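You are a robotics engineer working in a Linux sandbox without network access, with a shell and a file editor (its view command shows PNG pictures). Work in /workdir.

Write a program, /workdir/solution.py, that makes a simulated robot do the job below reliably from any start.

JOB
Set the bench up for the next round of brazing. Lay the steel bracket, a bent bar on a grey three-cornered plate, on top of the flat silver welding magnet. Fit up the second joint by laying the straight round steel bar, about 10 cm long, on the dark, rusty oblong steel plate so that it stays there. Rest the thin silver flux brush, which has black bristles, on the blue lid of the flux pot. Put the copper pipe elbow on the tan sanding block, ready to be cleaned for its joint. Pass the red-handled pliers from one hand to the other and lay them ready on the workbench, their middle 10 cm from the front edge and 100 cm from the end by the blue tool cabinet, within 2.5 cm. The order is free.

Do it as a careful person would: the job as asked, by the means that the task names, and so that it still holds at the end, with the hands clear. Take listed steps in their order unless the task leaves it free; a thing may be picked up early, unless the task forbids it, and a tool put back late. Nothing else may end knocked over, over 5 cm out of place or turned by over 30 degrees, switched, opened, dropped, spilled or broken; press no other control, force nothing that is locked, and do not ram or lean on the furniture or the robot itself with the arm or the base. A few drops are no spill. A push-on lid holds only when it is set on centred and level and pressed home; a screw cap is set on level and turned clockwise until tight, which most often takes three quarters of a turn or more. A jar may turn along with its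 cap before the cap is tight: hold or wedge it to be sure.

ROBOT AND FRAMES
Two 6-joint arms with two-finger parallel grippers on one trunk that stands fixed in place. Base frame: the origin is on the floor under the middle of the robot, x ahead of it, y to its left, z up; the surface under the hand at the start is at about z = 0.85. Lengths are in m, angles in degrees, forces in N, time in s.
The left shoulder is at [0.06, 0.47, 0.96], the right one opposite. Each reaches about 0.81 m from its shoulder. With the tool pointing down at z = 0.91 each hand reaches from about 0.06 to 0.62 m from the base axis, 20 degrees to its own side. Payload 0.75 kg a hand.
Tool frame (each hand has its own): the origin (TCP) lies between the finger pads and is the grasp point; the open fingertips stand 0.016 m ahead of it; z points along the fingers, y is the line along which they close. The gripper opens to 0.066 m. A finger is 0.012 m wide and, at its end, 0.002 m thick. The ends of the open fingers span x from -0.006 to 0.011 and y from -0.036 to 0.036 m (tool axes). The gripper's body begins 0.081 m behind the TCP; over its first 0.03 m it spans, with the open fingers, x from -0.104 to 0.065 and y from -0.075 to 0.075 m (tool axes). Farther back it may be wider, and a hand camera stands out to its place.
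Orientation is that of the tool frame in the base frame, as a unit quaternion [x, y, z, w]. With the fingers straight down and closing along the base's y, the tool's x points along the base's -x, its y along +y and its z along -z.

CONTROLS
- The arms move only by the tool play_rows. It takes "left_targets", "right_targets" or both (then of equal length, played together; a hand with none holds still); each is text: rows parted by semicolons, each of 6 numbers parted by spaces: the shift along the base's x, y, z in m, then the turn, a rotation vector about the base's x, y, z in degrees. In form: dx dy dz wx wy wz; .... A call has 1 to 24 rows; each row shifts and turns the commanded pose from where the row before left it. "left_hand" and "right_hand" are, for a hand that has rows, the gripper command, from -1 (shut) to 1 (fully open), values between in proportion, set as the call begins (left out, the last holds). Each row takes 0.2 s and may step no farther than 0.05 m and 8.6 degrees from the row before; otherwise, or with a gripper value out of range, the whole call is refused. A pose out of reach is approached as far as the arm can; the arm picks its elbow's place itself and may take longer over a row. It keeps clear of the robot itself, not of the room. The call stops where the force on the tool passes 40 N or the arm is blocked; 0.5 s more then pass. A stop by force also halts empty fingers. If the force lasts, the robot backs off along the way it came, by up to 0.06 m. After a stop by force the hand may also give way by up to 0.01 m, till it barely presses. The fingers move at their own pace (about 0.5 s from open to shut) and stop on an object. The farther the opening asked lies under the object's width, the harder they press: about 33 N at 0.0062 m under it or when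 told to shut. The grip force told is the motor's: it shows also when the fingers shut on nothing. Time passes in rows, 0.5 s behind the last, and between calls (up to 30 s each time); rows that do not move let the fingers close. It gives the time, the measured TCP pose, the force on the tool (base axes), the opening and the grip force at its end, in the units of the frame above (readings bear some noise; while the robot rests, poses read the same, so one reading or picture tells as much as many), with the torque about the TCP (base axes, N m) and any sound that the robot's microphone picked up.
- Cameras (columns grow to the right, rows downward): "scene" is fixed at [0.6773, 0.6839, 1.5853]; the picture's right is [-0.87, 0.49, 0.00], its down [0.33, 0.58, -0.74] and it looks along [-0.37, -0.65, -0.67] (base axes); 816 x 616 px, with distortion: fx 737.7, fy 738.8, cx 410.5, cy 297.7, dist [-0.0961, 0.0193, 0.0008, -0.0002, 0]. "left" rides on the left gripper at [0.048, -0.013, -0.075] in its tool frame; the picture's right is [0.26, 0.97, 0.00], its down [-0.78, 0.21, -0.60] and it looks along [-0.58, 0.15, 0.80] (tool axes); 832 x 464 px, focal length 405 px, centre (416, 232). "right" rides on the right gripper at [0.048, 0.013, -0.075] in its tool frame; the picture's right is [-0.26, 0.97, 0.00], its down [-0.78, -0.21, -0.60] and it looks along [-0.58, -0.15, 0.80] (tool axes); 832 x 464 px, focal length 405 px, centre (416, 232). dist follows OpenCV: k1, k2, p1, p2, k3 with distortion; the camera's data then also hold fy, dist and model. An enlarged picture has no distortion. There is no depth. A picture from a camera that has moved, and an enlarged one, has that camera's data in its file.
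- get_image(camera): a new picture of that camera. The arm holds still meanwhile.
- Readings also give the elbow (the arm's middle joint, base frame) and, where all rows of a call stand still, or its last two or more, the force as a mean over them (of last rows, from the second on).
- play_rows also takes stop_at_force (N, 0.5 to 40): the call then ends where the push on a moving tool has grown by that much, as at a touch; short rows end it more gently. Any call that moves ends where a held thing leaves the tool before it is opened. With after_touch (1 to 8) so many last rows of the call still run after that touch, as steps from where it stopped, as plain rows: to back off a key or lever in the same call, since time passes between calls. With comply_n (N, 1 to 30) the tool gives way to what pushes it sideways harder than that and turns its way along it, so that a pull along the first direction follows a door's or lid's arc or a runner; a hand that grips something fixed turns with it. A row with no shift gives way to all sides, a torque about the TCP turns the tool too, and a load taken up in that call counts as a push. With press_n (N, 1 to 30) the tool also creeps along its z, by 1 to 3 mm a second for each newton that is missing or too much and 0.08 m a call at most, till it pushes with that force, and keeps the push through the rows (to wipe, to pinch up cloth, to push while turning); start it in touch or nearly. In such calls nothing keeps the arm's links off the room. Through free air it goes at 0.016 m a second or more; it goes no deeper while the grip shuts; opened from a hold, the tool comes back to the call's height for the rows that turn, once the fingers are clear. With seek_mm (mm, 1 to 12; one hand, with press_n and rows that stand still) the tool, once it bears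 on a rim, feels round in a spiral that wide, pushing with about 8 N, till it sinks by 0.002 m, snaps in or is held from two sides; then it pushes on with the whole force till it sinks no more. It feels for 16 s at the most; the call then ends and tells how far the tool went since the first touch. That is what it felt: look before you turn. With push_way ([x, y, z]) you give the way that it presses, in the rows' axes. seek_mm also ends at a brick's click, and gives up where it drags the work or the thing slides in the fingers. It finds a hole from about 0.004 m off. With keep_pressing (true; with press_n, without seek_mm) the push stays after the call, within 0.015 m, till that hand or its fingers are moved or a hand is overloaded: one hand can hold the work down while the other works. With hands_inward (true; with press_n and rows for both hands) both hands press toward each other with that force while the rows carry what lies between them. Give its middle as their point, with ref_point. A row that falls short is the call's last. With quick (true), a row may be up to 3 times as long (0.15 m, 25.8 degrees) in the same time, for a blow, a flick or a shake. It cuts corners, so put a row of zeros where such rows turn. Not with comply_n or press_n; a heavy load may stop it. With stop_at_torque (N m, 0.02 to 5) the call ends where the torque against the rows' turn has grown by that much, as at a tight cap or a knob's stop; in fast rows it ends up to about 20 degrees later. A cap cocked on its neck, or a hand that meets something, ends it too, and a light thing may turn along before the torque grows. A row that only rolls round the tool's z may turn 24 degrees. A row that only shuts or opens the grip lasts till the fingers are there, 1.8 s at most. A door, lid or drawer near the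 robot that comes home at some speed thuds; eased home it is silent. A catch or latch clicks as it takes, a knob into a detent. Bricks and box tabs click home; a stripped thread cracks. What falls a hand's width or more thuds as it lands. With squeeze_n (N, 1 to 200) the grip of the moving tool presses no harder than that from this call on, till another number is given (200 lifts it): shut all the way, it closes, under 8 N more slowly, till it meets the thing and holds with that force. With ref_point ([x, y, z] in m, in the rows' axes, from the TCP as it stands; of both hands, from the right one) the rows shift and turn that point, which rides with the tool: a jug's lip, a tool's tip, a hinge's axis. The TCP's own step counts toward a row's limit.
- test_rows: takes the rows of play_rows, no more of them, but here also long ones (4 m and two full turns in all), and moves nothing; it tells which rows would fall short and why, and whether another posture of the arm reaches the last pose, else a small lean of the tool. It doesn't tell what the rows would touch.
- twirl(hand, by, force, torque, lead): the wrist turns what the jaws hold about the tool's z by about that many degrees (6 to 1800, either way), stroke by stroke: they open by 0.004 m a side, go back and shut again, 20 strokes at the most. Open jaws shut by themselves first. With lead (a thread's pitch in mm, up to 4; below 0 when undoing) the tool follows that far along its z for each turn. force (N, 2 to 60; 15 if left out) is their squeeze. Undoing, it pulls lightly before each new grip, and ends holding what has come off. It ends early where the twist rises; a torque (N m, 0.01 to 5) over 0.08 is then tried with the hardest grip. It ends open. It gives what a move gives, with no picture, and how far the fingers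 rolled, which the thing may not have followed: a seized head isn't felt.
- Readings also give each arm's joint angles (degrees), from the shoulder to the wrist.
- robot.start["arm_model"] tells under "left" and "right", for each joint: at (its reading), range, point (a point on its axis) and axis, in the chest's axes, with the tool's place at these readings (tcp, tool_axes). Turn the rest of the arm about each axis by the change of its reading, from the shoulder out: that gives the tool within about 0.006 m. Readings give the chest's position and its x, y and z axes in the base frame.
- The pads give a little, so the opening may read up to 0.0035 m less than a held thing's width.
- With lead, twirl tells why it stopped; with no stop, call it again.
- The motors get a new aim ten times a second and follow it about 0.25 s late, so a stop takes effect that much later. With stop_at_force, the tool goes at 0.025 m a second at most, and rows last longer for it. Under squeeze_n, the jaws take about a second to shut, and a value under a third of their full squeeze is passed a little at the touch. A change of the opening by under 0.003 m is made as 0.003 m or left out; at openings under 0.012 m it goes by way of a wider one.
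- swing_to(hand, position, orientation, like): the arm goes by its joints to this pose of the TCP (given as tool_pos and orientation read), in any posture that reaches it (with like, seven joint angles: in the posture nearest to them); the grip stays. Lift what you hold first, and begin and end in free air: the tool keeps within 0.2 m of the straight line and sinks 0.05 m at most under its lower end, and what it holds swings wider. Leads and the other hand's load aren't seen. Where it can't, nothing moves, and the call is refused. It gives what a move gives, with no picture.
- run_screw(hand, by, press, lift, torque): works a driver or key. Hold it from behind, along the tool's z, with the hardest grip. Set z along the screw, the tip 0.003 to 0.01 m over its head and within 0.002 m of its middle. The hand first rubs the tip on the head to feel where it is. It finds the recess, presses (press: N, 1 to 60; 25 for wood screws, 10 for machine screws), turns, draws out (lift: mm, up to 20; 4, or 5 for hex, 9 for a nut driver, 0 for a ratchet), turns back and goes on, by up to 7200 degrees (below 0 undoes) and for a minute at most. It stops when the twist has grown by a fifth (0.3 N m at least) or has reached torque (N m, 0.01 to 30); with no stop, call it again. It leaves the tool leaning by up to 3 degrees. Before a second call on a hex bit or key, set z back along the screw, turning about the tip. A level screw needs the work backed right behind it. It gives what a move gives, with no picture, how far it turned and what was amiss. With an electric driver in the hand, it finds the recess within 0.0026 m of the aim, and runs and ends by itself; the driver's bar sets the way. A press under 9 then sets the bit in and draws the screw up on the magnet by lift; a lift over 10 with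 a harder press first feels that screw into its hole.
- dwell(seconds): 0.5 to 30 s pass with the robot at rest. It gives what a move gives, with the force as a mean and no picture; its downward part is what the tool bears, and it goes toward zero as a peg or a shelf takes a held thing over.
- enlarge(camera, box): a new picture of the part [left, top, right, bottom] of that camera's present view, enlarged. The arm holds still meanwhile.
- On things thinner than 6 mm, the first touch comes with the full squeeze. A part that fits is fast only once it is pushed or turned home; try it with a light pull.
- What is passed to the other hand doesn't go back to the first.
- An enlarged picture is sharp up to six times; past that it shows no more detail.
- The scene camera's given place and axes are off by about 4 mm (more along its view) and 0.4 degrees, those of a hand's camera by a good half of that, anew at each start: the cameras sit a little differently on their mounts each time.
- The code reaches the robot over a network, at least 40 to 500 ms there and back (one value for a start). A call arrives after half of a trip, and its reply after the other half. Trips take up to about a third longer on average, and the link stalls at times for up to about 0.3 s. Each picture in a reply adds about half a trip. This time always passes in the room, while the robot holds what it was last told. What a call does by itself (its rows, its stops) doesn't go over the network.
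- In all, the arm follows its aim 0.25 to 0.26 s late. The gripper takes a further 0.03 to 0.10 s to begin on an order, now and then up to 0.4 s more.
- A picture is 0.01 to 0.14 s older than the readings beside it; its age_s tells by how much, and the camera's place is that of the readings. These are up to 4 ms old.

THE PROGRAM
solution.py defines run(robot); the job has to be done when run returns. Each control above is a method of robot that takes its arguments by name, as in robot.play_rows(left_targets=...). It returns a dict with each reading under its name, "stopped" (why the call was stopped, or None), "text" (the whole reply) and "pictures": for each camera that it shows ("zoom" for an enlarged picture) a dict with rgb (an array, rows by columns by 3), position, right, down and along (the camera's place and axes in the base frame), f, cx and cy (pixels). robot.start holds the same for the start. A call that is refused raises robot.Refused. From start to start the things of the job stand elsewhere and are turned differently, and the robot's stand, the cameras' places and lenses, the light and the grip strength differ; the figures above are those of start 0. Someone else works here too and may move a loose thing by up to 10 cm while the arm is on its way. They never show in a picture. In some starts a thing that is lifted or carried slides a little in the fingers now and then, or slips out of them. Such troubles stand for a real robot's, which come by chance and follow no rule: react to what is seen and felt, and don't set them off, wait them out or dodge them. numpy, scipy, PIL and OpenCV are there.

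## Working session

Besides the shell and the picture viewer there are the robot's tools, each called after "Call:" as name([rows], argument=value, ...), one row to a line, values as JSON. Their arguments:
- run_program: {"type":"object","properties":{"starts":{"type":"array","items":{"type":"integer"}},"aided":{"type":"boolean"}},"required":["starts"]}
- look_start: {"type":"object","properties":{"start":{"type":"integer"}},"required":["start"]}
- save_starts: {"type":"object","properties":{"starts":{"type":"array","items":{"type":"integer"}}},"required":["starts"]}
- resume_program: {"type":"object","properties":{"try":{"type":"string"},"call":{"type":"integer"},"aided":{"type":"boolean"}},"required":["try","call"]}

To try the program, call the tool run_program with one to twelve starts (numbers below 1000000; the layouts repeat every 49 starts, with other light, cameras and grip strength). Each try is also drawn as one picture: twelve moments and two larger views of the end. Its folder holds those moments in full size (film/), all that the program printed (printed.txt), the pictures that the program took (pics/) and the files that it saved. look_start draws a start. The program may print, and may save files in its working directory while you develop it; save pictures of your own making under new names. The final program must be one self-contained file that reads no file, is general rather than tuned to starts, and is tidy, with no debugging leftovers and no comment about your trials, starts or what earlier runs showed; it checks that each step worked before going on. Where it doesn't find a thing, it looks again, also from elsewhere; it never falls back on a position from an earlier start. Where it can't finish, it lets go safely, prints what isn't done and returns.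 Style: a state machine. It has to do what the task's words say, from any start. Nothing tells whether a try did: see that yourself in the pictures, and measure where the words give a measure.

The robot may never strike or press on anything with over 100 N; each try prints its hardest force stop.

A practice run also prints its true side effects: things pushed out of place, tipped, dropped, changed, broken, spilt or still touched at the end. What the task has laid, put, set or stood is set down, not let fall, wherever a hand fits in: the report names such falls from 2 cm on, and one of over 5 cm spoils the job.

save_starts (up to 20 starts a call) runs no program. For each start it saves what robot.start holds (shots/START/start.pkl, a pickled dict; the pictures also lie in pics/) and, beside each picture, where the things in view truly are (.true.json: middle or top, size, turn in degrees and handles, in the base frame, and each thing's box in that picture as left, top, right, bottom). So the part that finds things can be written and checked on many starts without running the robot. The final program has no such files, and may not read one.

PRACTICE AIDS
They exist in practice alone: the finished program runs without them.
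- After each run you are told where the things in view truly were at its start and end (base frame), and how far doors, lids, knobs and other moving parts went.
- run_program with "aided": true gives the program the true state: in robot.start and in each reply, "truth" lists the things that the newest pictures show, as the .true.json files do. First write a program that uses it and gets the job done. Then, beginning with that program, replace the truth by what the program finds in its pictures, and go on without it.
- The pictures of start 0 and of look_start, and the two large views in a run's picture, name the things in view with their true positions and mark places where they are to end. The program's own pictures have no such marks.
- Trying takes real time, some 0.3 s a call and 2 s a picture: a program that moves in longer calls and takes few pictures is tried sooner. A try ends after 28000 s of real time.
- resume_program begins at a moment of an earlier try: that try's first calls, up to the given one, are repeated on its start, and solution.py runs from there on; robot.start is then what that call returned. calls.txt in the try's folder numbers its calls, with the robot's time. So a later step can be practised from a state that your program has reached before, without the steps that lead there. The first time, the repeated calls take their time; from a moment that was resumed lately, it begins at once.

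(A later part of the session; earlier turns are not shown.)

```bash
cd /workdir; sed -n 1,270p src/p4_job.py
```

```text
# ---------------------------------------------------------------------------------------------
# Looking.

class Eyes:
    """Takes pictures, gives them their poses on the map and finds the things in them."""

    CLEAR = 0.5     # the least clearness of a thing that counts as seen
    TRUST = 0.05    # the merit of being where a thing is known to be

    def __init__(self, robot, arms, calibration, things):
        self.robot, self.arms, self.calibration, self.things = robot, arms, calibration, things
        self.wide = View.of(robot.start["pictures"]["scene"], 0.6)
        self.top = self.grain = self.front = None
        self.carried = set()    # the things that may be on their supports by now
        self.refuted = []       # (shape, position) for each time that a close look has found nothing

    def scene(self, box=None):
        """The fixed camera's view, or an enlarged part of it, without the arms."""
        if box is None:
            view = View.of(self.robot.get_image(camera="scene")["pictures"]["scene"], 0.6)
        else:
            view = View.of(self.robot.enlarge(camera="scene", box=[int(side) for side in box])["pictures"]["zoom"], 1.0)
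        view = view.without([solid for arm in self.arms for solid in arm.solids()], round(view.lens[0] / 100))
        if self.top:
            view.match_exposure(self.top)
        return view

    def close_up(self, point):
        """A list with the fixed camera's enlarged view of a point, if it has one."""
        size, centre = np.array(self.wide.seen.shape[::-1]), self.wide.project(point)
        if (centre < 0).any() or (centre > size).any():
            return []
        corner = np.clip(centre - size / 6, 0, size * 2 / 3)
        return [self.scene(np.r_[corner, corner + size / 3])]

    def from_above(self, area):
        """The bench as seen from above, put together from enlarged views within an area."""
        top = self.scene().from_above(MAP_AREA, MM)
        spots = np.array([(x, y, BENCH_Z) for x in np.linspace(*area[:2], 20) for y in np.linspace(*area[2:], 30)])
        size, pixels = np.array(self.wide.seen.shape[::-1]) // 3, self.wide.project(spots)
        for corner in np.array(list(itertools.product(range(3), repeat=2))) * size:
            if ((pixels > corner) & (pixels < corner + size)).all(1).sum() > 5:
                tile = self.scene(np.r_[corner, corner + size])
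                if tile.match_exposure(top):
                    top.paste(tile)
        return top

    def hand(self, arm):
        """A hand camera's view. Matching it to the map also teaches the calibration."""
        view = View.of(self.robot.get_image(camera=arm.side)["pictures"][arm.side], 1.0)
        given, posture = view.pose, arm.posture
        view = view.at(arm.pose @ np.linalg.inv(posture.pose) @ given).without(arm.solids(True), 10)
        view = view.at(nudged(given, self.calibration.error(arm, posture, True), posture.pose[:3, 3]))
        view = view.without([solid for other in self.arms if other is not arm for solid in other.solids()], 8)
        fix = self.grain.register(self.others_out(view, (), 4), arm.pose[:3, 3], self.calibration.doubt(arm, posture))
        if fix and self.calibration.learn(arm, given, fix):
            view = view.at(fix.view.pose)
        view.match_exposure(self.top)
        return view

    def others_out(self, view, kept, margin=1):
        return view.without([solid for shape, pose in self.things.items() if shape not in kept
                             for solid in shape.solids(pose)], margin)

    def seen(self, sighting, share=0.3):
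        return sighting is not None and sighting.clearness > self.CLEAR and sighting.share > share

    def sure(self, sighting, margin=0.05):
        return sighting.clearness > self.CLEAR + margin and sighting.share > 0.7

    def sightings(self, shape, views, area=None, patience=np.inf):
        """Sightings on the bench, where the thing was and on its support, but none refuted `patience` times."""
        def likely(position):
            misses = sum(np.linalg.norm(position - spot) < 8 * MM for other, spot in self.refuted if other is shape)
            return position[0] > self.front + 8 * MM - 0.7 * shape.depth and misses < patience

        support, alone = SUPPORTS.get(shape), [self.others_out(view, (shape,)) for view in views]
        sightings = [shape.search(alone, area or shape.area, likely)]
        if not (sightings[0] and self.sure(sightings[0], 0.2)):
            sightings += [form.search(alone, area or shape.area, likely) for form in shape.forms]
        if shape in self.things:
            as_known = self.look_again(shape, views)
            as_known.merit += self.TRUST
            sightings += [as_known] if shape.plausible(alone, as_known.pose) else []
        if shape in self.carried and support in self.things:
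            under = self.things[support]
            sightings.append(shape.search(
                [self.others_out(view, (shape, support)) for view in views], around(under[:3, 3], support.radius),
                lambda position: likely(position) and support.beside(under, position[None])[0] < 5 * MM,
                under[2, 3] + support.top, 3))
        return list(filter(self.seen, sightings))

    def note(self, shape, sightings):
        """Takes the best sighting for where the thing is. Tells whether there was one."""
        if sightings:
            best = max(sightings, key=lambda sighting: sighting.merit)
            shape.become(best.form)
            self.things[shape] = best.pose
        return bool(sightings)

    def find_torch(self, views):
        """The torch stands where the views show the bands of its bottle orange, and nothing beside it."""
        spots = np.dstack(np.meshgrid(np.arange(*MAP_AREA[:2], 6 * MM), np.arange(*MAP_AREA[2:], 6 * MM), BENCH_Z))
        on = [(33, turn, height, 1, -1) for turn in (-65, -30, 0, 30, 65) for height in (12, 30, 180, 205)]
        off = [(46, turn, 0, -2, 0) for turn in (-90, -45, 0, 45, 90)] + [(46, turn, 190, -2, 0) for turn in (-90, 90)]
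        votes = 0.0
        for view, (radius, turn, height, orange, wood) in itertools.product(views, on + off):
            outward = unit((view.position - spots) * (1, 1, 0)) @ spin("z", turn)
            tone, seen = view.sample(spots + (radius * outward + height * UP) * MM)
            votes = votes + seen * (orange * colour_match(tone, "orange") + wood * colour_match(tone, "wood"))
        if votes.max() > 3.5:
            self.things[TORCH] = frame(spots[np.unravel_index(votes.argmax(), votes.shape)])

    def find_all(self, views):
        """Finds everything anew: in all views together, or else in the one that shows it best."""
        self.things.clear()
        self.find_torch(views)
        for shape in SEARCH_ORDER:
            if not self.note(shape, self.sightings(shape, views)) and len(views) > 1:
                self.note(shape, [sighting for view in views for sighting in self.sightings(shape, [view])])

    def find_anew(self, shapes):
        """Looks for lost things with the fixed camera, but not where a close look has refuted them."""
        top = self.from_above(WORK_AREA)
        for shape in shapes:
            self.things.pop(shape, None)
        for shape in sorted(shapes, key=SEARCH_ORDER.index):
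            self.note(shape, self.sightings(shape, [top], patience=1))

    def look_again(self, shape, views):
        """A sighting near where a thing is known to be, else how little of it shows just there."""
        pose = self.things[shape]
        kept = (shape, SUPPORTS.get(shape)) if pose[2, 3] > BENCH_Z + MM else (shape,)
        views = [self.others_out(view, kept) for view in views]
        sighting = shape.fit(views, pose, 6 * MM)
        if len(views) > 1 and not self.seen(sighting):
            sighting = max((shape.fit([view], pose, 6 * MM) for view in views), key=lambda single: single.merit)
        if self.seen(sighting, 0.2):
            return sighting
        return Sighting(shape, pose, *np.ravel(shape.rate(views, pose[None])))

    def in_hand(self, grasp, views):
        """The pose of a held thing, which may have slid along its length and swung about the pads."""
        pose = grasp.load_pose()
        swing = pose[:3, 1] / grasp.shape.radius
        twists = np.array([np.r_[pose[:3, 0], 0, 0, 0], np.r_[np.cross(pose[:3, :3] @ grasp.pad, swing), swing]])
        return grasp.shape.fit(views, pose, 24 * MM, twists).pose

    def follow(self, shape, views, thorough):
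        """Brings a thing's pose up to date, unless it is hidden. Gives how far it has moved."""
        known, gape, sighting = self.things[shape], shape.gape, self.look_again(shape, views)
        if self.seen(sighting) and not thorough:
            self.things[shape] = sighting.pose
        elif sighting.share > 0.3 and not self.note(shape, self.sightings(shape, views, around(known[:3, 3], 0.15))):
            self.refuted.append((shape, self.things.pop(shape)[:3, 3]))
            raise Mishap(f"the {shape.name} is not where it was")
        turn = wrap(yaw_of(self.things[shape]) - yaw_of(known), shape.period)
        self.things[shape] = lying(*self.things[shape][:3, 3], yaw_of(known) + turn)
        swing = np.radians(abs(turn) + 2 * abs(shape.gape - gape)) * shape.radius
        return np.linalg.norm(self.things[shape][:3, 3] - known[:3, 3]) + swing


# ---------------------------------------------------------------------------------------------
# The job. Each state does one step and gives the state that follows.

class Job:
    TRIES = 12              # for each thing
    SEARCHES = 6
    MISHAPS = 30

    def __init__(self, robot):
        self.robot = robot
        self.calibration = Calibration(np.array(robot.start["pictures"]["scene"]["position"]))
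        readings = dict(robot.start)
        self.arms = [Arm(robot, side, readings, self.calibration) for side in ("left", "right")]
        self.arms[0].partner, self.arms[1].partner = self.arms[::-1]
        self.planner = Planner(self.arms)
        self.things = self.planner.things
        self.eyes = Eyes(robot, self.arms, self.calibration, self.things)
        self.plan = None
        self.load = None        # the grasp by which a thing is held
        self.refuge = None      # a pose in which that thing can be put back
        self.holders = {shape: [] for shape in SUPPORTS}        # the arms that have held each thing, in turn
        self.parked = set()
        self.doubted = set()    # things that may be mis-seen, since there is no plan for them
        self.tries = dict.fromkeys(SUPPORTS, 0)
        self.searches = self.mishaps = 0

    def run(self):
        state = self.map_bench
        while state:
            try:
                state = state()
            except (Mishap, self.robot.Refused) as mishap:
                print(f"{state.__name__}: {mishap}")
                self.mishaps += 1
                state = self.recover if self.mishaps < self.MISHAPS else self.finish

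    # Moves that the states share.

    def travel(self, arm, goal):
        load = self.load if self.load and self.load.arm is arm else None
        self.parked.discard(arm)
        if arm.pose[2, 3] > CRUISE + 0.04:
            arm.anchor()
        for corner in self.planner.route(arm, goal, load):
            arm.move(corner, Arm.CAREFUL if load else Arm.BRISK, 8 * MM)

    def bring(self, goal):
        """Takes the hand with the load to a pose, and checks that it holds it as before."""
        self.travel(self.load.arm, goal)
        if not self.holds(self.load):
            raise Mishap(f"the {self.load.shape.name} has slipped")

    def park(self, *arms):
        for arm in arms:
            if arm not in self.parked:
                self.travel(arm, frame(arm.shoulder + (0.06, -0.21 * arm.sign, 0.09), tool_axes(-65 * arm.sign, 0)))
                self.parked.add(arm)

    def look_at(self, arm, shape, like):
        """Takes a hand to where it sees a thing well, and gives its view."""
        pose = self.planner.viewpoint(arm, shape, like)
        if pose is None:
            raise Mishap(f"the {arm.side} hand has no place to look from")
        self.travel(arm, pose)
        return self.eyes.hand(arm)

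    def look_over(self, arm, x, y, yaw):
        self.travel(arm, frame((x, y, BENCH_Z + 0.21), tool_axes(yaw, 0)))
        return self.eyes.hand(arm)

    def take(self, grasp):
        """Shuts the hand, and checks that it has got the thing."""
        grasp.arm.set_opening(0)
        if not (grasp.shape.gape or self.holds(grasp)):
            raise Mishap(f"the {grasp.arm.side} hand closed to {grasp.arm.width / MM:.0f} mm, "
                         f"not on the {grasp.shape.name}")
        if grasp.arm not in self.holders[grasp.shape]:
            self.holders[grasp.shape].append(grasp.arm)

    def let_go(self, place):
        """Opens the hand where the load has touched down, and lifts it clear."""
        grasp = self.load
        grasp.arm.ease_off()
        self.load, self.things[grasp.shape] = None, place
        grasp.arm.set_opening(grasp.opening + 6 * MM)
        grasp.arm.move(shifted(grasp.arm.pose, 45 * MM * UP), Arm.GENTLE)

    def put_back(self):
        """Lays the load down at its refuge or, where that has been tried, at a free spot."""
        grasp, place, self.refuge = self.load, self.refuge, None
        self.things.pop(grasp.shape, None)
        if place is None:
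            place, _ = self.planner.place_for(grasp, self.planner.free_spots(grasp.shape), grasp.load_pose())
        if place is None:
            raise Mishap(f"no place for the {grasp.shape.name}")
        self.park(grasp.arm.partner)
        self.travel(grasp.arm, grasp.over(place))
        grasp.arm.touch_down(place @ grasp.hold)
        self.let_go(place)

    @staticmethod
    def holds(grasp):
        return -3.5 * MM < grasp.arm.width - grasp.grip.width * MM < min(5, 0.6 * grasp.grip.width) * MM

    def miss(self, shape):
        """How far a thing is from lying as it should; up to 0 is good."""
```

```bash
cd /workdir; sed -n 270,530p src/p4_job.py; cat src/dev.py
```

```text
        """How far a thing is from lying as it should; up to 0 is good."""
        if shape not in self.things or self.planner.target(shape) is None:
            return np.inf
        middle, support = self.planner.middle(shape), SUPPORTS[shape]
        if support is None:
            return np.linalg.norm(middle - self.planner.goal) - 9 * MM if len(self.holders[shape]) > 1 else np.inf
        if middle[2] < BENCH_Z + support.top / 2:
            return np.inf
        return support.beside(self.things[support], middle[None])[0] + 0.48 * support.depth

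    def plan_for(self, shape):
        """The best plan in which the thing does not go back to a hand that has given it up."""
        planner, holders = self.planner, self.holders[shape]
        passing = shape is PLIERS and len(holders) < 2
        arms = (holders if passing else holders[1:]) or self.arms
        if shape.gape:
            return planner.plan(shape, arms, [(0.0, self.things[shape])])
        if passing:
            arms = [arm for arm in arms if np.linalg.norm(planner.middle(shape) - arm.shoulder) < 0.78]
            plans = [planner.plan_passing(shape, arm, self.things[shape]) for arm in arms]
        else:
            plans = [planner.plan(shape, arms, planner.places(shape))]
        if not any(plan and plan.cost < 10 for plan in plans):
            if passing:
                for plan in filter(None, [planner.plan_passing(shape, arm) for arm in arms]):
                    plans.append(planner.plan_relay(shape, [plan.grasp.arm], [(plan.cost, plan.grasp)]))
            else:
                plans.append(planner.plan_relay(shape, arms, planner.onward(shape, arms)))
        return min(filter(None, plans), key=lambda plan: plan.cost, default=None)

    # The states.

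    def map_bench(self):
        """Maps the bench with the fixed camera, and has each hand look over its side."""
        self.park(*self.arms)
        top = self.eyes.top = self.eyes.from_above(MAP_AREA)
        self.planner.front = self.eyes.front = top.edge((0.12, 0.36, -0.35, 0.15), 0, -1)
        if not self.planner.front:
            raise Mishap("the front edge of the bench was not found")
        self.eyes.find_all([top])
        self.eyes.grain = Grain(self.eyes.others_out(top, (), 3))
        self.eyes.find_all([top] + [self.look_over(arm, 0.30, 0.26 * arm.sign, yaw * arm.sign)
                                    for arm in self.arms for yaw in (0, 30)])
        return self.choose

    def survey(self):
        """With the arms out of the way, checks that everything is where it is thought to be."""
        self.park(*self.arms)
        wide, lost = self.eyes.scene(), []
        for shape in set(SUPPORTS) | set(filter(None, SUPPORTS.values())):
            sighting = self.eyes.look_again(shape, [wide]) if shape in self.things else None
            if sighting and sighting.share > 0.3 and sighting.clearness < Eyes.CLEAR + 0.05:
                sighting = self.eyes.look_again(shape, self.eyes.close_up(self.planner.middle(shape)) or [wide])
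            if not sighting or (sighting.share > 0.3 and not self.eyes.seen(sighting)):
                lost.append(shape)
            elif self.eyes.seen(sighting) and np.linalg.norm((sighting.pose - self.things[shape])[:3, 3]) > 5 * MM:
                self.things[shape] = sighting.pose
        if lost:
            self.eyes.find_anew(lost)
        return self.choose

    def search(self):
        """Looks for missing and doubted things with the hands' cameras, from place to place till they are sure."""
        self.searches += 1
        sought = {shape: [] for shape in SEARCH_ORDER
                  if shape in self.doubted or (shape not in self.things and shape is not BRICK)}
        for y, yaw, arm in itertools.product((0.25, 0.05, 0.40), (0, -50, 40), self.arms):
            if not sought:
                return self.choose
            self.park(arm.partner)
            view = self.look_over(arm, 0.27 + 0.08 * (self.searches % 2), y * arm.sign, yaw * arm.sign)
            for shape in list(sought):
                sought[shape] += self.eyes.sightings(shape, [view], patience=2)
                if self.eyes.note(shape, list(filter(self.eyes.sure, sought[shape]))):
                    del sought[shape]
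        if not all([self.eyes.note(shape, sightings) for shape, sightings in sought.items()]):
            self.eyes.refuted.clear()
        return self.choose

    def choose(self):
        """Takes the first open task that has a good plan, else the one with the best."""
        plans, missing, self.doubted = [], False, set()
        for shape, support in SUPPORTS.items():
            if self.miss(shape) <= 0 or self.tries[shape] >= self.TRIES:
                continue
            if shape not in self.things or (support and support not in self.things):
                missing = True
                if not self.searches:
                    return self.search
            elif self.planner.target(shape) is None:
                return self.measure_bench
            elif plan := self.plan_for(shape):
                plans.append(plan)
                if plan.cost < 7:
                    break
            else:
                self.doubted |= {shape, support}
        if not plans:
            return self.search if (missing or self.doubted) and self.searches < self.SEARCHES else self.finish
        self.plan = min(plans, key=lambda plan: plan.cost)
        self.tries[self.plan.grasp.shape] += 1
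        return self.approach

    def measure_bench(self):
        """Finds the end of the bench with the left hand, and from it the place for the pliers."""
        self.tries[PLIERS] += 1
        left, front = self.arms[0], self.planner.front
        self.park(self.arms[1])
        for y, yaw in ((0.02, -55), (0.22, -25), (0.36, 20)):
            self.look_over(left, front + 0.08, y, yaw)
        for y in np.arange(0.55, 0.90, 0.10):
            view = self.look_over(left, front + 0.05, y, 75)
            on_map, in_room = (nudged(left.reading, self.calibration.error(left, left.posture, True, mapped))
                               for mapped in (True, False))
            view = view.at(in_room @ np.linalg.inv(on_map) @ view.pose)
            end = view.edge((front + 0.01, front + 0.16, y - 0.08, y + 0.15), 1, 1)
            if end and not view.edge((front - 0.04, front + 0.04, end + 0.01, end + 0.13), 0, -1):
                break
        else:
            raise Mishap("the end of the bench was not found")
        y = self.calibration.on_map(np.array([front + FROM_FRONT, end - FROM_END, BENCH_Z]))[1]
        self.planner.goal = np.array([front + FROM_FRONT, y, BENCH_Z])
        return self.choose

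    def approach(self):
        """Looks at the thing from above; the plan stands only if it has stayed where it was."""
        grasp = self.plan.grasp
        self.park(*(arm for arm in self.arms if arm is not grasp.arm))
        grasp.arm.set_opening(WIDEST)
        view = self.look_at(grasp.arm, grasp.shape, self.things[grasp.shape] @ grasp.hold)
        return self.pick if self.eyes.follow(grasp.shape, [view], True) < 10 * MM else self.choose

    def pick(self):
        grasp = self.plan.grasp
        arm, shape = grasp.arm, grasp.shape
        arm.set_opening(grasp.opening)
        self.travel(arm, shifted(self.things[shape] @ grasp.hold, HOVER * UP))
        if self.eyes.follow(shape, [self.eyes.hand(arm)], False) > 12 * MM:
            return self.choose
        height = arm.touch_down(self.things[shape] @ grasp.hold)
        if height > 12 * MM:
            raise Mishap(f"the fingers have met something over the {shape.name}")
        arm.relax()
        self.take(grasp)
        self.calibration.feel(arm, height)
        self.load, self.refuge = grasp, self.things.pop(shape)
        return self.release_shut if shape.gape else self.lift

    def release_shut(self):
        """Leaves pliers that have been squeezed shut where they lie, for a better grip."""
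        self.load.shape.become(self.load.shape.forms[0])
        self.let_go(self.refuge)
        return self.inspect

    def lift(self):
        self.load.arm.move(self.load.over(self.refuge), Arm.GENTLE, 10 * MM)
        return self.hand_over if self.plan.taker else self.deliver

    def hand_over(self):
        """Holds the load out; the other hand sees how it hangs, and takes it."""
        giver, taker = self.load, self.plan.taker
        shape = giver.shape
        self.bring(self.plan.meeting @ giver.hold)
        giver.arm.move(self.plan.meeting @ giver.hold, Arm.GENTLE, 3 * MM)
        self.things[shape] = giver.load_pose()
        taker.arm.set_opening(WIDEST)
        self.travel(taker.arm, backed(self.things[shape] @ taker.hold, 60 * MM))
        views = [self.eyes.hand(arm) for arm in (taker.arm, giver.arm)] + self.eyes.close_up(self.planner.middle(shape))
        pose, hanging = giver.load_pose(), self.eyes.in_hand(giver, views)
        slide, _, sag = carry(np.linalg.inv(pose) @ hanging, taker.pad) - taker.pad
        if abs(slide) > 10 * MM or turn_between(pose, hanging) > 12:
            raise Mishap(f"the {shape.name} has shifted in the {giver.arm.side} hand")
        taker.hold = shifted(taker.hold, -3 * MM * UP)
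        goal = pose @ shifted(taker.hold, (slide, 0, sag))
        taker.arm.move(backed(goal, 30 * MM), Arm.GENTLE, 3 * MM)
        taker.arm.move(goal, Arm.GENTLE, 2.5 * MM)
        self.take(taker)
        del self.things[shape]
        self.load, self.refuge = taker, self.plan.place
        giver.arm.set_opening(WIDEST)
        giver.arm.move(backed(giver.arm.pose, 60 * MM), Arm.GENTLE, 10 * MM)
        self.park(giver.arm)
        return self.deliver

    def deliver(self):
        """Carries the load over its place, and plans anew if the support has moved."""
        grasp, support = self.load, SUPPORTS[self.load.shape]
        self.eyes.carried.add(grasp.shape)
        for _ in range(4):
            self.bring(grasp.over(self.plan.place))
            views = [self.eyes.hand(grasp.arm)] + self.eyes.close_up(self.plan.place[:3, 3])
            if self.plan.place[2, 3] < BENCH_Z + MM or self.follow_support(support, views):
                return self.set_down
        raise Mishap(f"the {support.name} is not seen in one place")

    def follow_support(self, support, views):
        """Moves the planned place along with the support. Tells whether that has stayed."""
        before = self.planner.middle(support)
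        held = self.load.shape.solids(self.load.load_pose())
        if self.eyes.follow(support, [view.without(held, 3) for view in views], True) < 10 * MM:
            self.plan.place = shifted(self.plan.place, self.planner.middle(support) - before)
            return True
        place, _ = self.planner.place_for(self.load, self.planner.places(self.load.shape), self.plan.place)
        if place is None:
            raise Mishap(f"the {support.name} cannot be reached with this grasp")
        self.plan.place = place
        return False

    def set_down(self):
        if self.load.arm.touch_down(self.plan.place @ self.load.hold) > 12 * MM:
            raise Mishap(f"the {self.load.shape.name} has met something over its place")
        self.let_go(self.plan.place)
        return self.inspect

    def inspect(self):
        """Sees where the thing has come to lie."""
        grasp = self.plan.taker or self.plan.grasp
        grasp.arm.set_opening(WIDEST)
        views = [self.look_at(grasp.arm, grasp.shape, grasp.arm.pose)]
        self.park(grasp.arm)
        views += self.eyes.close_up(self.planner.middle(grasp.shape))
        if self.plan.place[2, 3] > BENCH_Z + MM:
            self.eyes.follow(SUPPORTS[grasp.shape], views, False)
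        self.eyes.follow(grasp.shape, views, True)
        return self.survey

    def recover(self):
        """Puts back what is still held, and frees the hands."""
        if self.plan:
            self.planner.failures.update(grasp.kind for grasp in (self.plan.grasp, self.plan.taker) if grasp)
            self.plan = None
        if self.load:
            self.load.arm.set_opening(0)
            if self.load.arm.width < 2.5 * MM:
                self.load = None
        for arm in self.arms:
            if arm not in self.parked and not (self.load and self.load.arm is arm):
                if arm.width < 55 * MM:
                    arm.set_opening(arm.width + 20 * MM)
                arm.move(backed(arm.pose, 45 * MM), Arm.GENTLE)
        if self.load:
            self.put_back()
        return self.survey if self.eyes.grain else self.map_bench

    def finish(self):
        """Leaves the hands empty and clear, and tells what is not done."""
        for _ in range(3):
            try:
                if self.load:
                    self.put_back()
                self.park(*self.arms)
            except (Mishap, self.robot.Refused) as mishap:
                print(f"finish: {mishap}")
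        left = [shape.name for shape in SUPPORTS if self.miss(shape) > 0]
        print("Not done: " + ", ".join(left) if left else "The bench is set up.")


def run(robot):
    Job(robot).run()


# ---- dev hook ----
import pickle as _pickle, time as _time, os as _os, sys as _sys
_sys.path.insert(0, '/workdir/tools')
import devhook as _devhook
_plain_run = run
def run(robot):
    _devhook.run(globals(), _plain_run, robot)
```

Call:
run_program(starts=[132,133,134,135,136,137,138,139,140,141])

```text
start 132: the program ran to its end; ended at 483 s after 239 calls; force stops 0; side effects: none; picture: runs/038_start132/film.png
truly, at the start (base frame, m): brazed steel bracket middle [0.311, -0.093, 0.855], turned 90.0 degrees; welding magnet top top [0.44, -0.076, 0.871], turned -120.0 degrees; round steel bar middle [0.229, 0.368, 0.853], turned 67.0 degrees; rusty steel plate middle [0.349, 0.321, 0.851], turned -32.0 degrees; flux brush middle [0.293, 0.094, 0.854], turned -87.0 degrees; flux pot lid middle [0.38, 0.084, 0.893], turned -90.0 degrees; copper elbow middle [0.46, 0.189, 0.862], turned -75.0 degrees; sanding block middle [0.496, 0.061, 0.865], turned -22.0 degrees; pliers middle [0.431, -0.362, 0.858], turned 0.0 degrees; workbench top top [0.6, -0.05, 0.85], turned -90.0 degrees; flux pot middle [0.38, 0.084, 0.873], turned -90.0 degrees; welding magnet middle [0.444, -0.079, 0.861], turned -90.0 degrees; short bar offcut middle [0.595, 0.149, 0.853], turned -28.0 degrees; steel strip middle [0.617, 0.274, 0.915], turned -96.0 degrees; steel strip middle [0.615, 0.369, 0.915], turned -85.0 degrees; fire brick middle [0.64, 0.324, 0.882], turned -86.0 degrees
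truly, at the end (base frame, m): brazed steel bracket middle [0.438, -0.07, 0.876], turned 134.0 degrees; welding magnet top top [0.44, -0.076, 0.871], turned -120.0 degrees; round steel bar middle [0.353, 0.321, 0.856], turned 108.0 degrees; rusty steel plate middle [0.349, 0.321, 0.851], turned -32.0 degrees; flux brush middle [0.38, 0.08, 0.903], turned -83.0 degrees; flux pot lid middle [0.38, 0.084, 0.893], turned -90.0 degrees; copper elbow middle [0.503, 0.06, 0.892], turned -75.0 degrees; sanding block middle [0.497, 0.06, 0.865], turned -22.0 degrees; pliers middle [0.3, -0.16, 0.858], turned -40.0 degrees; workbench top top [0.6, -0.05, 0.85], turned -90.0 degrees; flux pot middle [0.38, 0.084, 0.873], turned -90.0 degrees; welding magnet middle [0.444, -0.079, 0.861], turned -90.0 degrees
The bench is set up.

start 133: the program ran to its end; ended at 426 s after 257 calls; force stops 0; side effects: none; picture: runs/038_start133/film.png
truly, at the start (base frame, m): brazed steel bracket middle [0.441, -0.092, 0.855], turned 169.0 degrees; welding magnet top top [0.582, -0.06, 0.871], turned -120.0 degrees; round steel bar middle [0.309, 0.26, 0.853], turned 128.0 degrees; rusty steel plate middle [0.462, 0.363, 0.851], turned 171.0 degrees; flux brush middle [0.276, 0.07, 0.854], turned -48.0 degrees; flux pot lid middle [0.522, 0.1, 0.893], turned -90.0 degrees; copper elbow middle [0.671, 0.222, 0.862], turned -46.0 degrees; sanding block middle [0.652, 0.1, 0.865], turned 0.0 degrees; pliers middle [0.638, -0.282, 0.858], turned 0.0 degrees; workbench top top [0.6, 0.0, 0.85], turned -90.0 degrees; flux pot middle [0.522, 0.1, 0.873], turned -90.0 degrees; welding magnet middle [0.586, -0.063, 0.861], turned -90.0 degrees; gas knob middle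 [0.658, -0.363, 1.18], turned to 0.0 degrees (shut 0.0, open 180.0)
truly, at the end (base frame, m): brazed steel bracket middle [0.578, -0.06, 0.876], turned -156.0 degrees; welding magnet top top [0.582, -0.06, 0.871], turned -120.0 degrees; round steel bar middle [0.465, 0.364, 0.856], turned 131.0 degrees; rusty steel plate middle [0.463, 0.363, 0.851], turned 171.0 degrees; flux brush middle [0.525, 0.099, 0.903], turned -52.0 degrees; flux pot lid middle [0.524, 0.098, 0.893], turned -90.0 degrees; copper elbow middle [0.65, 0.103, 0.892], turned -58.0 degrees; sanding block middle [0.654, 0.1, 0.865], turned 0.0 degrees; pliers middle [0.3, -0.096, 0.858], turned 140.0 degrees; workbench top top [0.6, 0.0, 0.85], turned -90.0 degrees
truly, parts that move: gas knob turns from 0 (shut) to 180 (open) degrees: 0 at the start, 0 to 0 on the way, 0 at the end
The bench is set up.

start 134: the program ran to its end; ended at 458 s after 292 calls; force stops 0; side effects: none; picture: runs/038_start134/film.png
truly, at the start (base frame, m): brazed steel bracket middle [0.282, -0.211, 0.855], turned -14.0 degrees; welding magnet top top [0.487, -0.16, 0.871], turned -120.0 degrees; round steel bar middle [0.262, 0.176, 0.853], turned 92.0 degrees; rusty steel plate middle [0.379, 0.113, 0.851], turned -171.0 degrees; flux brush middle [0.3, -0.055, 0.854], turned 77.0 degrees; flux pot lid middle [0.427, 0.0, 0.893], turned -90.0 degrees; copper elbow middle [0.481, 0.154, 0.862], turned 45.0 degrees; sanding block middle [0.543, 0.006, 0.865], turned 22.0 degrees; pliers middle [0.49, -0.464, 0.858], turned 0.0 degrees; workbench top top [0.6, -0.1, 0.85], turned -90.0 degrees; flux pot middle [0.427, 0.0, 0.873], turned -90.0 degrees; welding magnet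 middle [0.491, -0.163, 0.861], turned -90.0 degrees; short bar offcut middle [0.642, 0.065, 0.853], turned -28.0 degrees; steel strip middle [0.664, 0.19, 0.915], turned -96.0 degrees; steel strip middle [0.662, 0.285, 0.915], turned -85.0 degrees; fire brick middle [0.687, 0.24, 0.882], turned -86.0 degrees
truly, at the end (base frame, m): brazed steel bracket middle [0.484, -0.162, 0.876], turned -75.0 degrees; welding magnet top top [0.487, -0.16, 0.871], turned -120.0 degrees; round steel bar middle [0.374, 0.111, 0.856], turned 50.0 degrees; rusty steel plate middle [0.379, 0.113, 0.851], turned -171.0 degrees; flux brush middle [0.428, 0.004, 0.903], turned 64.0 degrees; flux pot lid middle [0.428, 0.002, 0.893], turned -90.0 degrees; copper elbow middle [0.542, 0.008, 0.892], turned 33.0 degrees; sanding block middle [0.543, 0.006, 0.865], turned 22.0 degrees; pliers middle [0.309, -0.201, 0.858], turned 99.0 degrees; workbench top top [0.6, -0.1, 0.85], turned -90.0 degrees; welding magnet middle [0.491, -0.163, 0.861], turned -90.0 degrees; flux pot middle [0.428, 0.002, 0.873], turned -90.0 degrees
truly, parts that move: gas knob turns from 0 (shut) to 180 (open) degrees: 0 at the start, 0 to 0 on the way, 0 at the end; vice jaw slides from 0 (shut) to 80 (open) mm: 0 at the start, 0 to 0 on the way, 0 at the end; vice screw bar turns from 0 (shut) to 200 (open) degrees: 0 at the start, 0 to 0 on the way, 0 at the end
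The bench is set up.

start 135: the program ran to its end; ended at 426 s after 258 calls; force stops 0; side effects: none; picture: runs/038_start135/film.png
truly, at the start (base frame, m): brazed steel bracket middle [0.289, -0.268, 0.855], turned -1.0 degrees; welding magnet top top [0.494, -0.16, 0.871], turned -120.0 degrees; round steel bar middle [0.325, 0.1, 0.853], turned -158.0 degrees; rusty steel plate middle [0.367, 0.297, 0.851], turned 7.0 degrees; flux brush middle [0.234, 0.06, 0.854], turned 84.0 degrees; flux pot lid middle [0.434, 0.0, 0.893], turned -90.0 degrees; copper elbow middle [0.53, 0.141, 0.862], turned -54.0 degrees; sanding block middle [0.549, 0.011, 0.865], turned 165.0 degrees; pliers middle [0.554, -0.354, 0.858], turned 0.0 degrees; workbench top top [0.6, -0.1, 0.85], turned -90.0 degrees; flux pot middle [0.434, 0.0, 0.873], turned -90.0 degrees; welding magnet middle [0.498, -0.163, 0.861], turned -90.0 degrees; short bar offcut middle [0.649, 0.065, 0.853], turned -28.0 degrees; steel strip middle [0.671, 0.19, 0.915], turned -96.0 degrees; steel strip middle [0.669, 0.285, 0.915], turned -85.0 degrees; gas knob middle [0.658, -0.463, 1.18], turned to 0.0 degrees (shut 0.0, open 180.0)
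truly, at the end (base frame, m): brazed steel bracket middle [0.493, -0.159, 0.876], turned -75.0 degrees; welding magnet top top [0.494, -0.16, 0.871], turned -120.0 degrees; round steel bar middle [0.364, 0.3, 0.856], turned -144.0 degrees; rusty steel plate middle [0.367, 0.297, 0.851], turned 7.0 degrees; flux brush middle [0.436, 0.003, 0.903], turned 78.0 degrees; flux pot lid middle [0.435, 0.002, 0.893], turned -90.0 degrees; copper elbow middle [0.547, 0.016, 0.892], turned -54.0 degrees; sanding block middle [0.553, 0.008, 0.865], turned 165.0 degrees; pliers middle [0.307, -0.208, 0.858], turned 100.0 degrees; workbench top top [0.6, -0.1, 0.85], turned -90.0 degrees; welding magnet middle [0.498, -0.163, 0.861], turned -90.0 degrees; flux pot middle [0.435, 0.002, 0.873], turned -90.0 degrees
truly, parts that move: gas knob turns from 0 (shut) to 180 (open) degrees: 0 at the start, 0 to 0 on the way, 0 at the end
The bench is set up.

start 136: the program ran to its end; ended at 679 s after 349 calls; force stops 0; side effects: none; picture: runs/038_start136/film.png
truly, at the start (base frame, m): brazed steel bracket middle [0.381, -0.105, 0.855], turned 44.0 degrees; welding magnet top top [0.594, -0.06, 0.871], turned -120.0 degrees; round steel bar middle [0.42, 0.334, 0.853], turned -164.0 degrees; rusty steel plate middle [0.546, 0.344, 0.851], turned -125.0 degrees; flux brush middle [0.307, 0.143, 0.854], turned -57.0 degrees; flux pot lid middle [0.534, 0.1, 0.893], turned -90.0 degrees; copper elbow middle [0.662, 0.28, 0.862], turned 69.0 degrees; sanding block middle [0.664, 0.1, 0.865], turned 0.0 degrees; pliers middle [0.66, -0.252, 0.858], turned 0.0 degrees; workbench top top [0.6, 0.0, 0.85], turned -90.0 degrees; welding magnet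 middle [0.598, -0.063, 0.861], turned -90.0 degrees; flux pot middle [0.534, 0.1, 0.873], turned -90.0 degrees; gas knob middle [0.658, -0.363, 1.18], turned to 0.0 degrees (shut 0.0, open 180.0); gas cylinder middle [0.67, -0.4, 0.988], turned 18.0 degrees
truly, at the end (base frame, m): brazed steel bracket middle [0.589, -0.055, 0.876], turned -155.0 degrees; welding magnet top top [0.594, -0.06, 0.871], turned -120.0 degrees; round steel bar middle [0.545, 0.345, 0.856], turned -165.0 degrees; rusty steel plate middle [0.547, 0.344, 0.851], turned -125.0 degrees; flux brush middle [0.54, 0.1, 0.903], turned -60.0 degrees; flux pot lid middle [0.536, 0.099, 0.893], turned -90.0 degrees; copper elbow middle [0.666, 0.1, 0.892], turned 57.0 degrees; sanding block middle [0.664, 0.1, 0.865], turned 0.0 degrees; pliers middle [0.304, -0.103, 0.858], turned 71.0 degrees; workbench top top [0.6, 0.0, 0.85], turned -90.0 degrees
truly, parts that move: gas knob turns from 0 (shut) to 180 (open) degrees: 0 at the start, 0 to 0 on the way, 0 at the end
hand_over: the pliers has shifted in the right hand
The bench is set up.

start 137: the program ran to its end; ended at 650 s after 312 calls; force stops 0; side effects: none; picture: runs/038_start137/film.png
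truly, at the start (base frame, m): brazed steel bracket middle [0.438, -0.048, 0.855], turned 89.0 degrees; welding magnet top top [0.626, -0.06, 0.871], turned -120.0 degrees; round steel bar middle [0.459, 0.31, 0.853], turned -127.0 degrees; rusty steel plate middle [0.541, 0.195, 0.851], turned 8.0 degrees; flux brush middle [0.334, 0.107, 0.854], turned 118.0 degrees; flux pot lid middle [0.566, 0.1, 0.893], turned -90.0 degrees; copper elbow middle [0.575, 0.291, 0.862], turned 47.0 degrees; sanding block middle [0.696, 0.1, 0.865], turned 0.0 degrees; pliers middle [0.495, -0.173, 0.858], turned 0.0 degrees; workbench top top [0.6, 0.0, 0.85], turned -90.0 degrees; flux pot middle [0.566, 0.1, 0.873], turned -90.0 degrees; welding magnet middle [0.63, -0.063, 0.861], turned -90.0 degrees
truly, at the end (base frame, m): brazed steel bracket middle [0.61, -0.063, 0.876], turned -125.0 degrees; welding magnet top top [0.626, -0.06, 0.871], turned -120.0 degrees; round steel bar middle [0.541, 0.198, 0.856], turned -142.0 degrees; rusty steel plate middle [0.541, 0.195, 0.851], turned 8.0 degrees; flux brush middle [0.559, 0.1, 0.903], turned 149.0 degrees; flux pot lid middle [0.567, 0.099, 0.893], turned -90.0 degrees; copper elbow middle [0.694, 0.096, 0.892], turned 57.0 degrees; sanding block middle [0.696, 0.1, 0.865], turned 0.0 degrees; pliers middle [0.309, -0.103, 0.858], turned 79.0 degrees; workbench top top [0.6, 0.0, 0.85], turned -90.0 degrees
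truly, parts that move: gas knob turns from 0 (shut) to 180 (open) degrees: 0 at the start, 0 to 0 on the way, 0 at the end
pick: the round bar is not where it was
The bench is set up.

start 138: the program ran to its end; ended at 644 s after 345 calls; force stops 0; side effects: none; picture: runs/038_start138/film.png
truly, at the start (base frame, m): brazed steel bracket middle [0.364, -0.247, 0.855], turned -120.0 degrees; welding magnet top top [0.619, -0.21, 0.871], turned -120.0 degrees; round steel bar middle [0.396, 0.221, 0.853], turned 106.0 degrees; rusty steel plate middle [0.54, 0.175, 0.851], turned -94.0 degrees; flux brush middle [0.288, -0.064, 0.854], turned -154.0 degrees; flux pot lid middle [0.559, -0.05, 0.893], turned -90.0 degrees; copper elbow middle [0.623, 0.093, 0.862], turned -36.0 degrees; sanding block middle [0.689, -0.05, 0.865], turned 0.0 degrees; pliers middle [0.621, -0.398, 0.858], turned 0.0 degrees; workbench top top [0.6, -0.15, 0.85], turned -90.0 degrees; flux pot middle [0.559, -0.05, 0.873], turned -90.0 degrees; welding magnet middle [0.623, -0.213, 0.861], turned -90.0 degrees; gas knob middle [0.658, -0.513, 1.18], turned to 0.0 degrees (shut 0.0, open 180.0); gas cylinder middle [0.67, -0.55, 0.988], turned 18.0 degrees; gas torch head middle [0.686, -0.6, 1.207], turned 18.0 degrees
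truly, at the end (base frame, m): brazed steel bracket middle [0.614, -0.209, 0.876], turned -155.0 degrees; welding magnet top top [0.619, -0.21, 0.871], turned -120.0 degrees; round steel bar middle [0.543, 0.174, 0.856], turned 117.0 degrees; rusty steel plate middle [0.54, 0.175, 0.851], turned -94.0 degrees; flux brush middle [0.557, -0.057, 0.903], turned -141.0 degrees; flux pot lid middle [0.561, -0.049, 0.893], turned -90.0 degrees; copper elbow middle [0.681, -0.061, 0.892], turned 144.0 degrees; sanding block middle [0.69, -0.049, 0.865], turned 0.0 degrees; pliers middle [0.297, -0.261, 0.858], turned -70.0 degrees; workbench top top [0.6, -0.15, 0.85], turned -90.0 degrees
truly, parts that move: gas knob turns from 0 (shut) to 180 (open) degrees: 0 at the start, 0 to 0 on the way, 0 at the end; igniter button slides from 0 (shut) to 6 (open) mm: -0 at the start, -0 to -0 on the way, -0 at the end
The bench is set up.

start 139: the program ran to its end; ended at 607 s after 333 calls; force stops 0; side effects: none; picture: runs/038_start139/film.png
truly, at the start (base frame, m): brazed steel bracket middle [0.413, -0.164, 0.855], turned -20.0 degrees; welding magnet top top [0.613, -0.11, 0.871], turned -120.0 degrees; round steel bar middle [0.487, 0.174, 0.853], turned -132.0 degrees; rusty steel plate middle [0.596, 0.288, 0.851], turned 14.0 degrees; flux brush middle [0.331, 0.036, 0.854], turned -136.0 degrees; flux pot lid middle [0.553, 0.05, 0.893], turned -90.0 degrees; copper elbow middle [0.657, 0.15, 0.862], turned 177.0 degrees; sanding block middle [0.683, 0.05, 0.865], turned 0.0 degrees; pliers middle [0.588, -0.317, 0.858], turned 0.0 degrees; workbench top top [0.6, -0.05, 0.85], turned -90.0 degrees; flux pot middle [0.553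, 0.05, 0.873], turned -90.0 degrees; welding magnet middle [0.617, -0.113, 0.861], turned -90.0 degrees
truly, at the end (base frame, m): brazed steel bracket middle [0.608, -0.108, 0.876], turned -145.0 degrees; welding magnet top top [0.613, -0.11, 0.871], turned -120.0 degrees; round steel bar middle [0.593, 0.285, 0.856], turned -147.0 degrees; rusty steel plate middle [0.596, 0.288, 0.851], turned 14.0 degrees; flux brush middle [0.552, 0.043, 0.903], turned -58.0 degrees; flux pot lid middle [0.554, 0.048, 0.893], turned -90.0 degrees; copper elbow middle [0.661, 0.046, 0.892], turned 145.0 degrees; sanding block middle [0.684, 0.049, 0.865], turned 0.0 degrees; pliers middle [0.306, -0.157, 0.858], turned 89.0 degrees; workbench top top [0.6, -0.05, 0.85], turned -90.0 degrees
truly, parts that move: gas knob turns from 0 (shut) to 180 (open) degrees: 0 at the start, 0 to 0 on the way, 0 at the end
deliver: the right arm stopped: stopped in row 1 (right hand): the held thing left the tool; the commanded pose is now the measured one
The bench is set up.

start 140: the program ran to its end; ended at 682 s after 303 calls; force stops 0; side effects: none; picture: runs/038_start140/film.png
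truly, at the start (base frame, m): brazed steel bracket middle [0.37, -0.042, 0.855], turned 3.0 degrees; welding magnet top top [0.606, -0.06, 0.871], turned -120.0 degrees; round steel bar middle [0.45, 0.353, 0.853], turned -116.0 degrees; rusty steel plate middle [0.622, 0.336, 0.851], turned -93.0 degrees; flux brush middle [0.299, 0.098, 0.854], turned -41.0 degrees; flux pot lid middle [0.546, 0.1, 0.893], turned -90.0 degrees; copper elbow middle [0.535, 0.324, 0.862], turned -86.0 degrees; sanding block middle [0.676, 0.1, 0.865], turned 0.0 degrees; pliers middle [0.582, -0.302, 0.858], turned 0.0 degrees; workbench top top [0.6, 0.0, 0.85], turned -90.0 degrees; flux pot middle [0.546, 0.1, 0.873], turned -90.0 degrees; welding magnet middle [0.61, -0.063, 0.861], turned -90.0 degrees; steel strip middle [0.783, 0.29, 0.915], turned -96.0 degrees; steel strip middle [0.781, 0.385, 0.915], turned -85.0 degrees; wire brush middle [0.57, 0.6, 0.87], turned 5.0 degrees; short bar offcut middle [0.761, 0.165, 0.853], turned -28.0 degrees
truly, at the end (base frame, m): brazed steel bracket middle [0.594, -0.06, 0.876], turned -125.0 degrees; welding magnet top top [0.606, -0.06, 0.871], turned -120.0 degrees; round steel bar middle [0.632, 0.345, 0.856], turned -133.0 degrees; rusty steel plate middle [0.622, 0.336, 0.851], turned -93.0 degrees; flux brush middle [0.55, 0.095, 0.903], turned -35.0 degrees; flux pot lid middle [0.547, 0.099, 0.893], turned -90.0 degrees; copper elbow middle [0.678, 0.099, 0.892], turned -49.0 degrees; sanding block middle [0.676, 0.1, 0.865], turned 0.0 degrees; pliers middle [0.311, -0.098, 0.858], turned 80.0 degrees; workbench top top [0.6, 0.0, 0.85], turned -90.0 degrees
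truly, parts that move: gas knob turns from 0 (shut) to 180 (open) degrees: 0 at the start, 0 to 0 on the way, 0 at the end
The bench is set up.

start 141: the program ran to its end; ended at 768 s after 356 calls; force stops 0; side effects: none; picture: runs/038_start141/film.png
truly, at the start (base frame, m): brazed steel bracket middle [0.327, -0.114, 0.855], turned 25.0 degrees; welding magnet top top [0.607, -0.06, 0.871], turned -120.0 degrees; round steel bar middle [0.338, 0.368, 0.853], turned 7.0 degrees; rusty steel plate middle [0.383, 0.266, 0.851], turned -24.0 degrees; flux brush middle [0.327, 0.162, 0.854], turned -174.0 degrees; flux pot lid middle [0.547, 0.1, 0.893], turned -90.0 degrees; copper elbow middle [0.594, 0.308, 0.862], turned 167.0 degrees; sanding block middle [0.677, 0.1, 0.865], turned 0.0 degrees; pliers middle [0.524, -0.303, 0.858], turned 0.0 degrees; workbench top top [0.6, 0.0, 0.85], turned -90.0 degrees; welding magnet middle [0.611, -0.063, 0.861], turned -90.0 degrees; flux pot middle [0.547, 0.1, 0.873], turned -90.0 degrees
truly, at the end (base frame, m): brazed steel bracket middle [0.605, -0.055, 0.876], turned -145.0 degrees; welding magnet top top [0.607, -0.06, 0.871], turned -120.0 degrees; round steel bar middle [0.379, 0.261, 0.856], turned 6.0 degrees; rusty steel plate middle [0.383, 0.266, 0.851], turned -24.0 degrees; flux brush middle [0.544, 0.099, 0.903], turned 140.0 degrees; flux pot lid middle [0.549, 0.098, 0.893], turned -90.0 degrees; copper elbow middle [0.678, 0.093, 0.892], turned 50.0 degrees; sanding block middle [0.679, 0.1, 0.865], turned 0.0 degrees; pliers middle [0.309, -0.103, 0.858], turned 78.0 degrees; workbench top top [0.6, 0.0, 0.85], turned -90.0 degrees
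truly, parts that move: gas knob turns from 0 (shut) to 180 (open) degrees: 0 at the start, 0 to 0 on the way, 0 at the end; igniter button slides from 0 (shut) to 6 (open) mm: -0 at the start, -0 to -0 on the way, -0 at the end
deliver: the left arm stopped: stopped in row 5 (left hand): the held thing left the tool; the commanded pose is now the measured one
The bench is set up.
```

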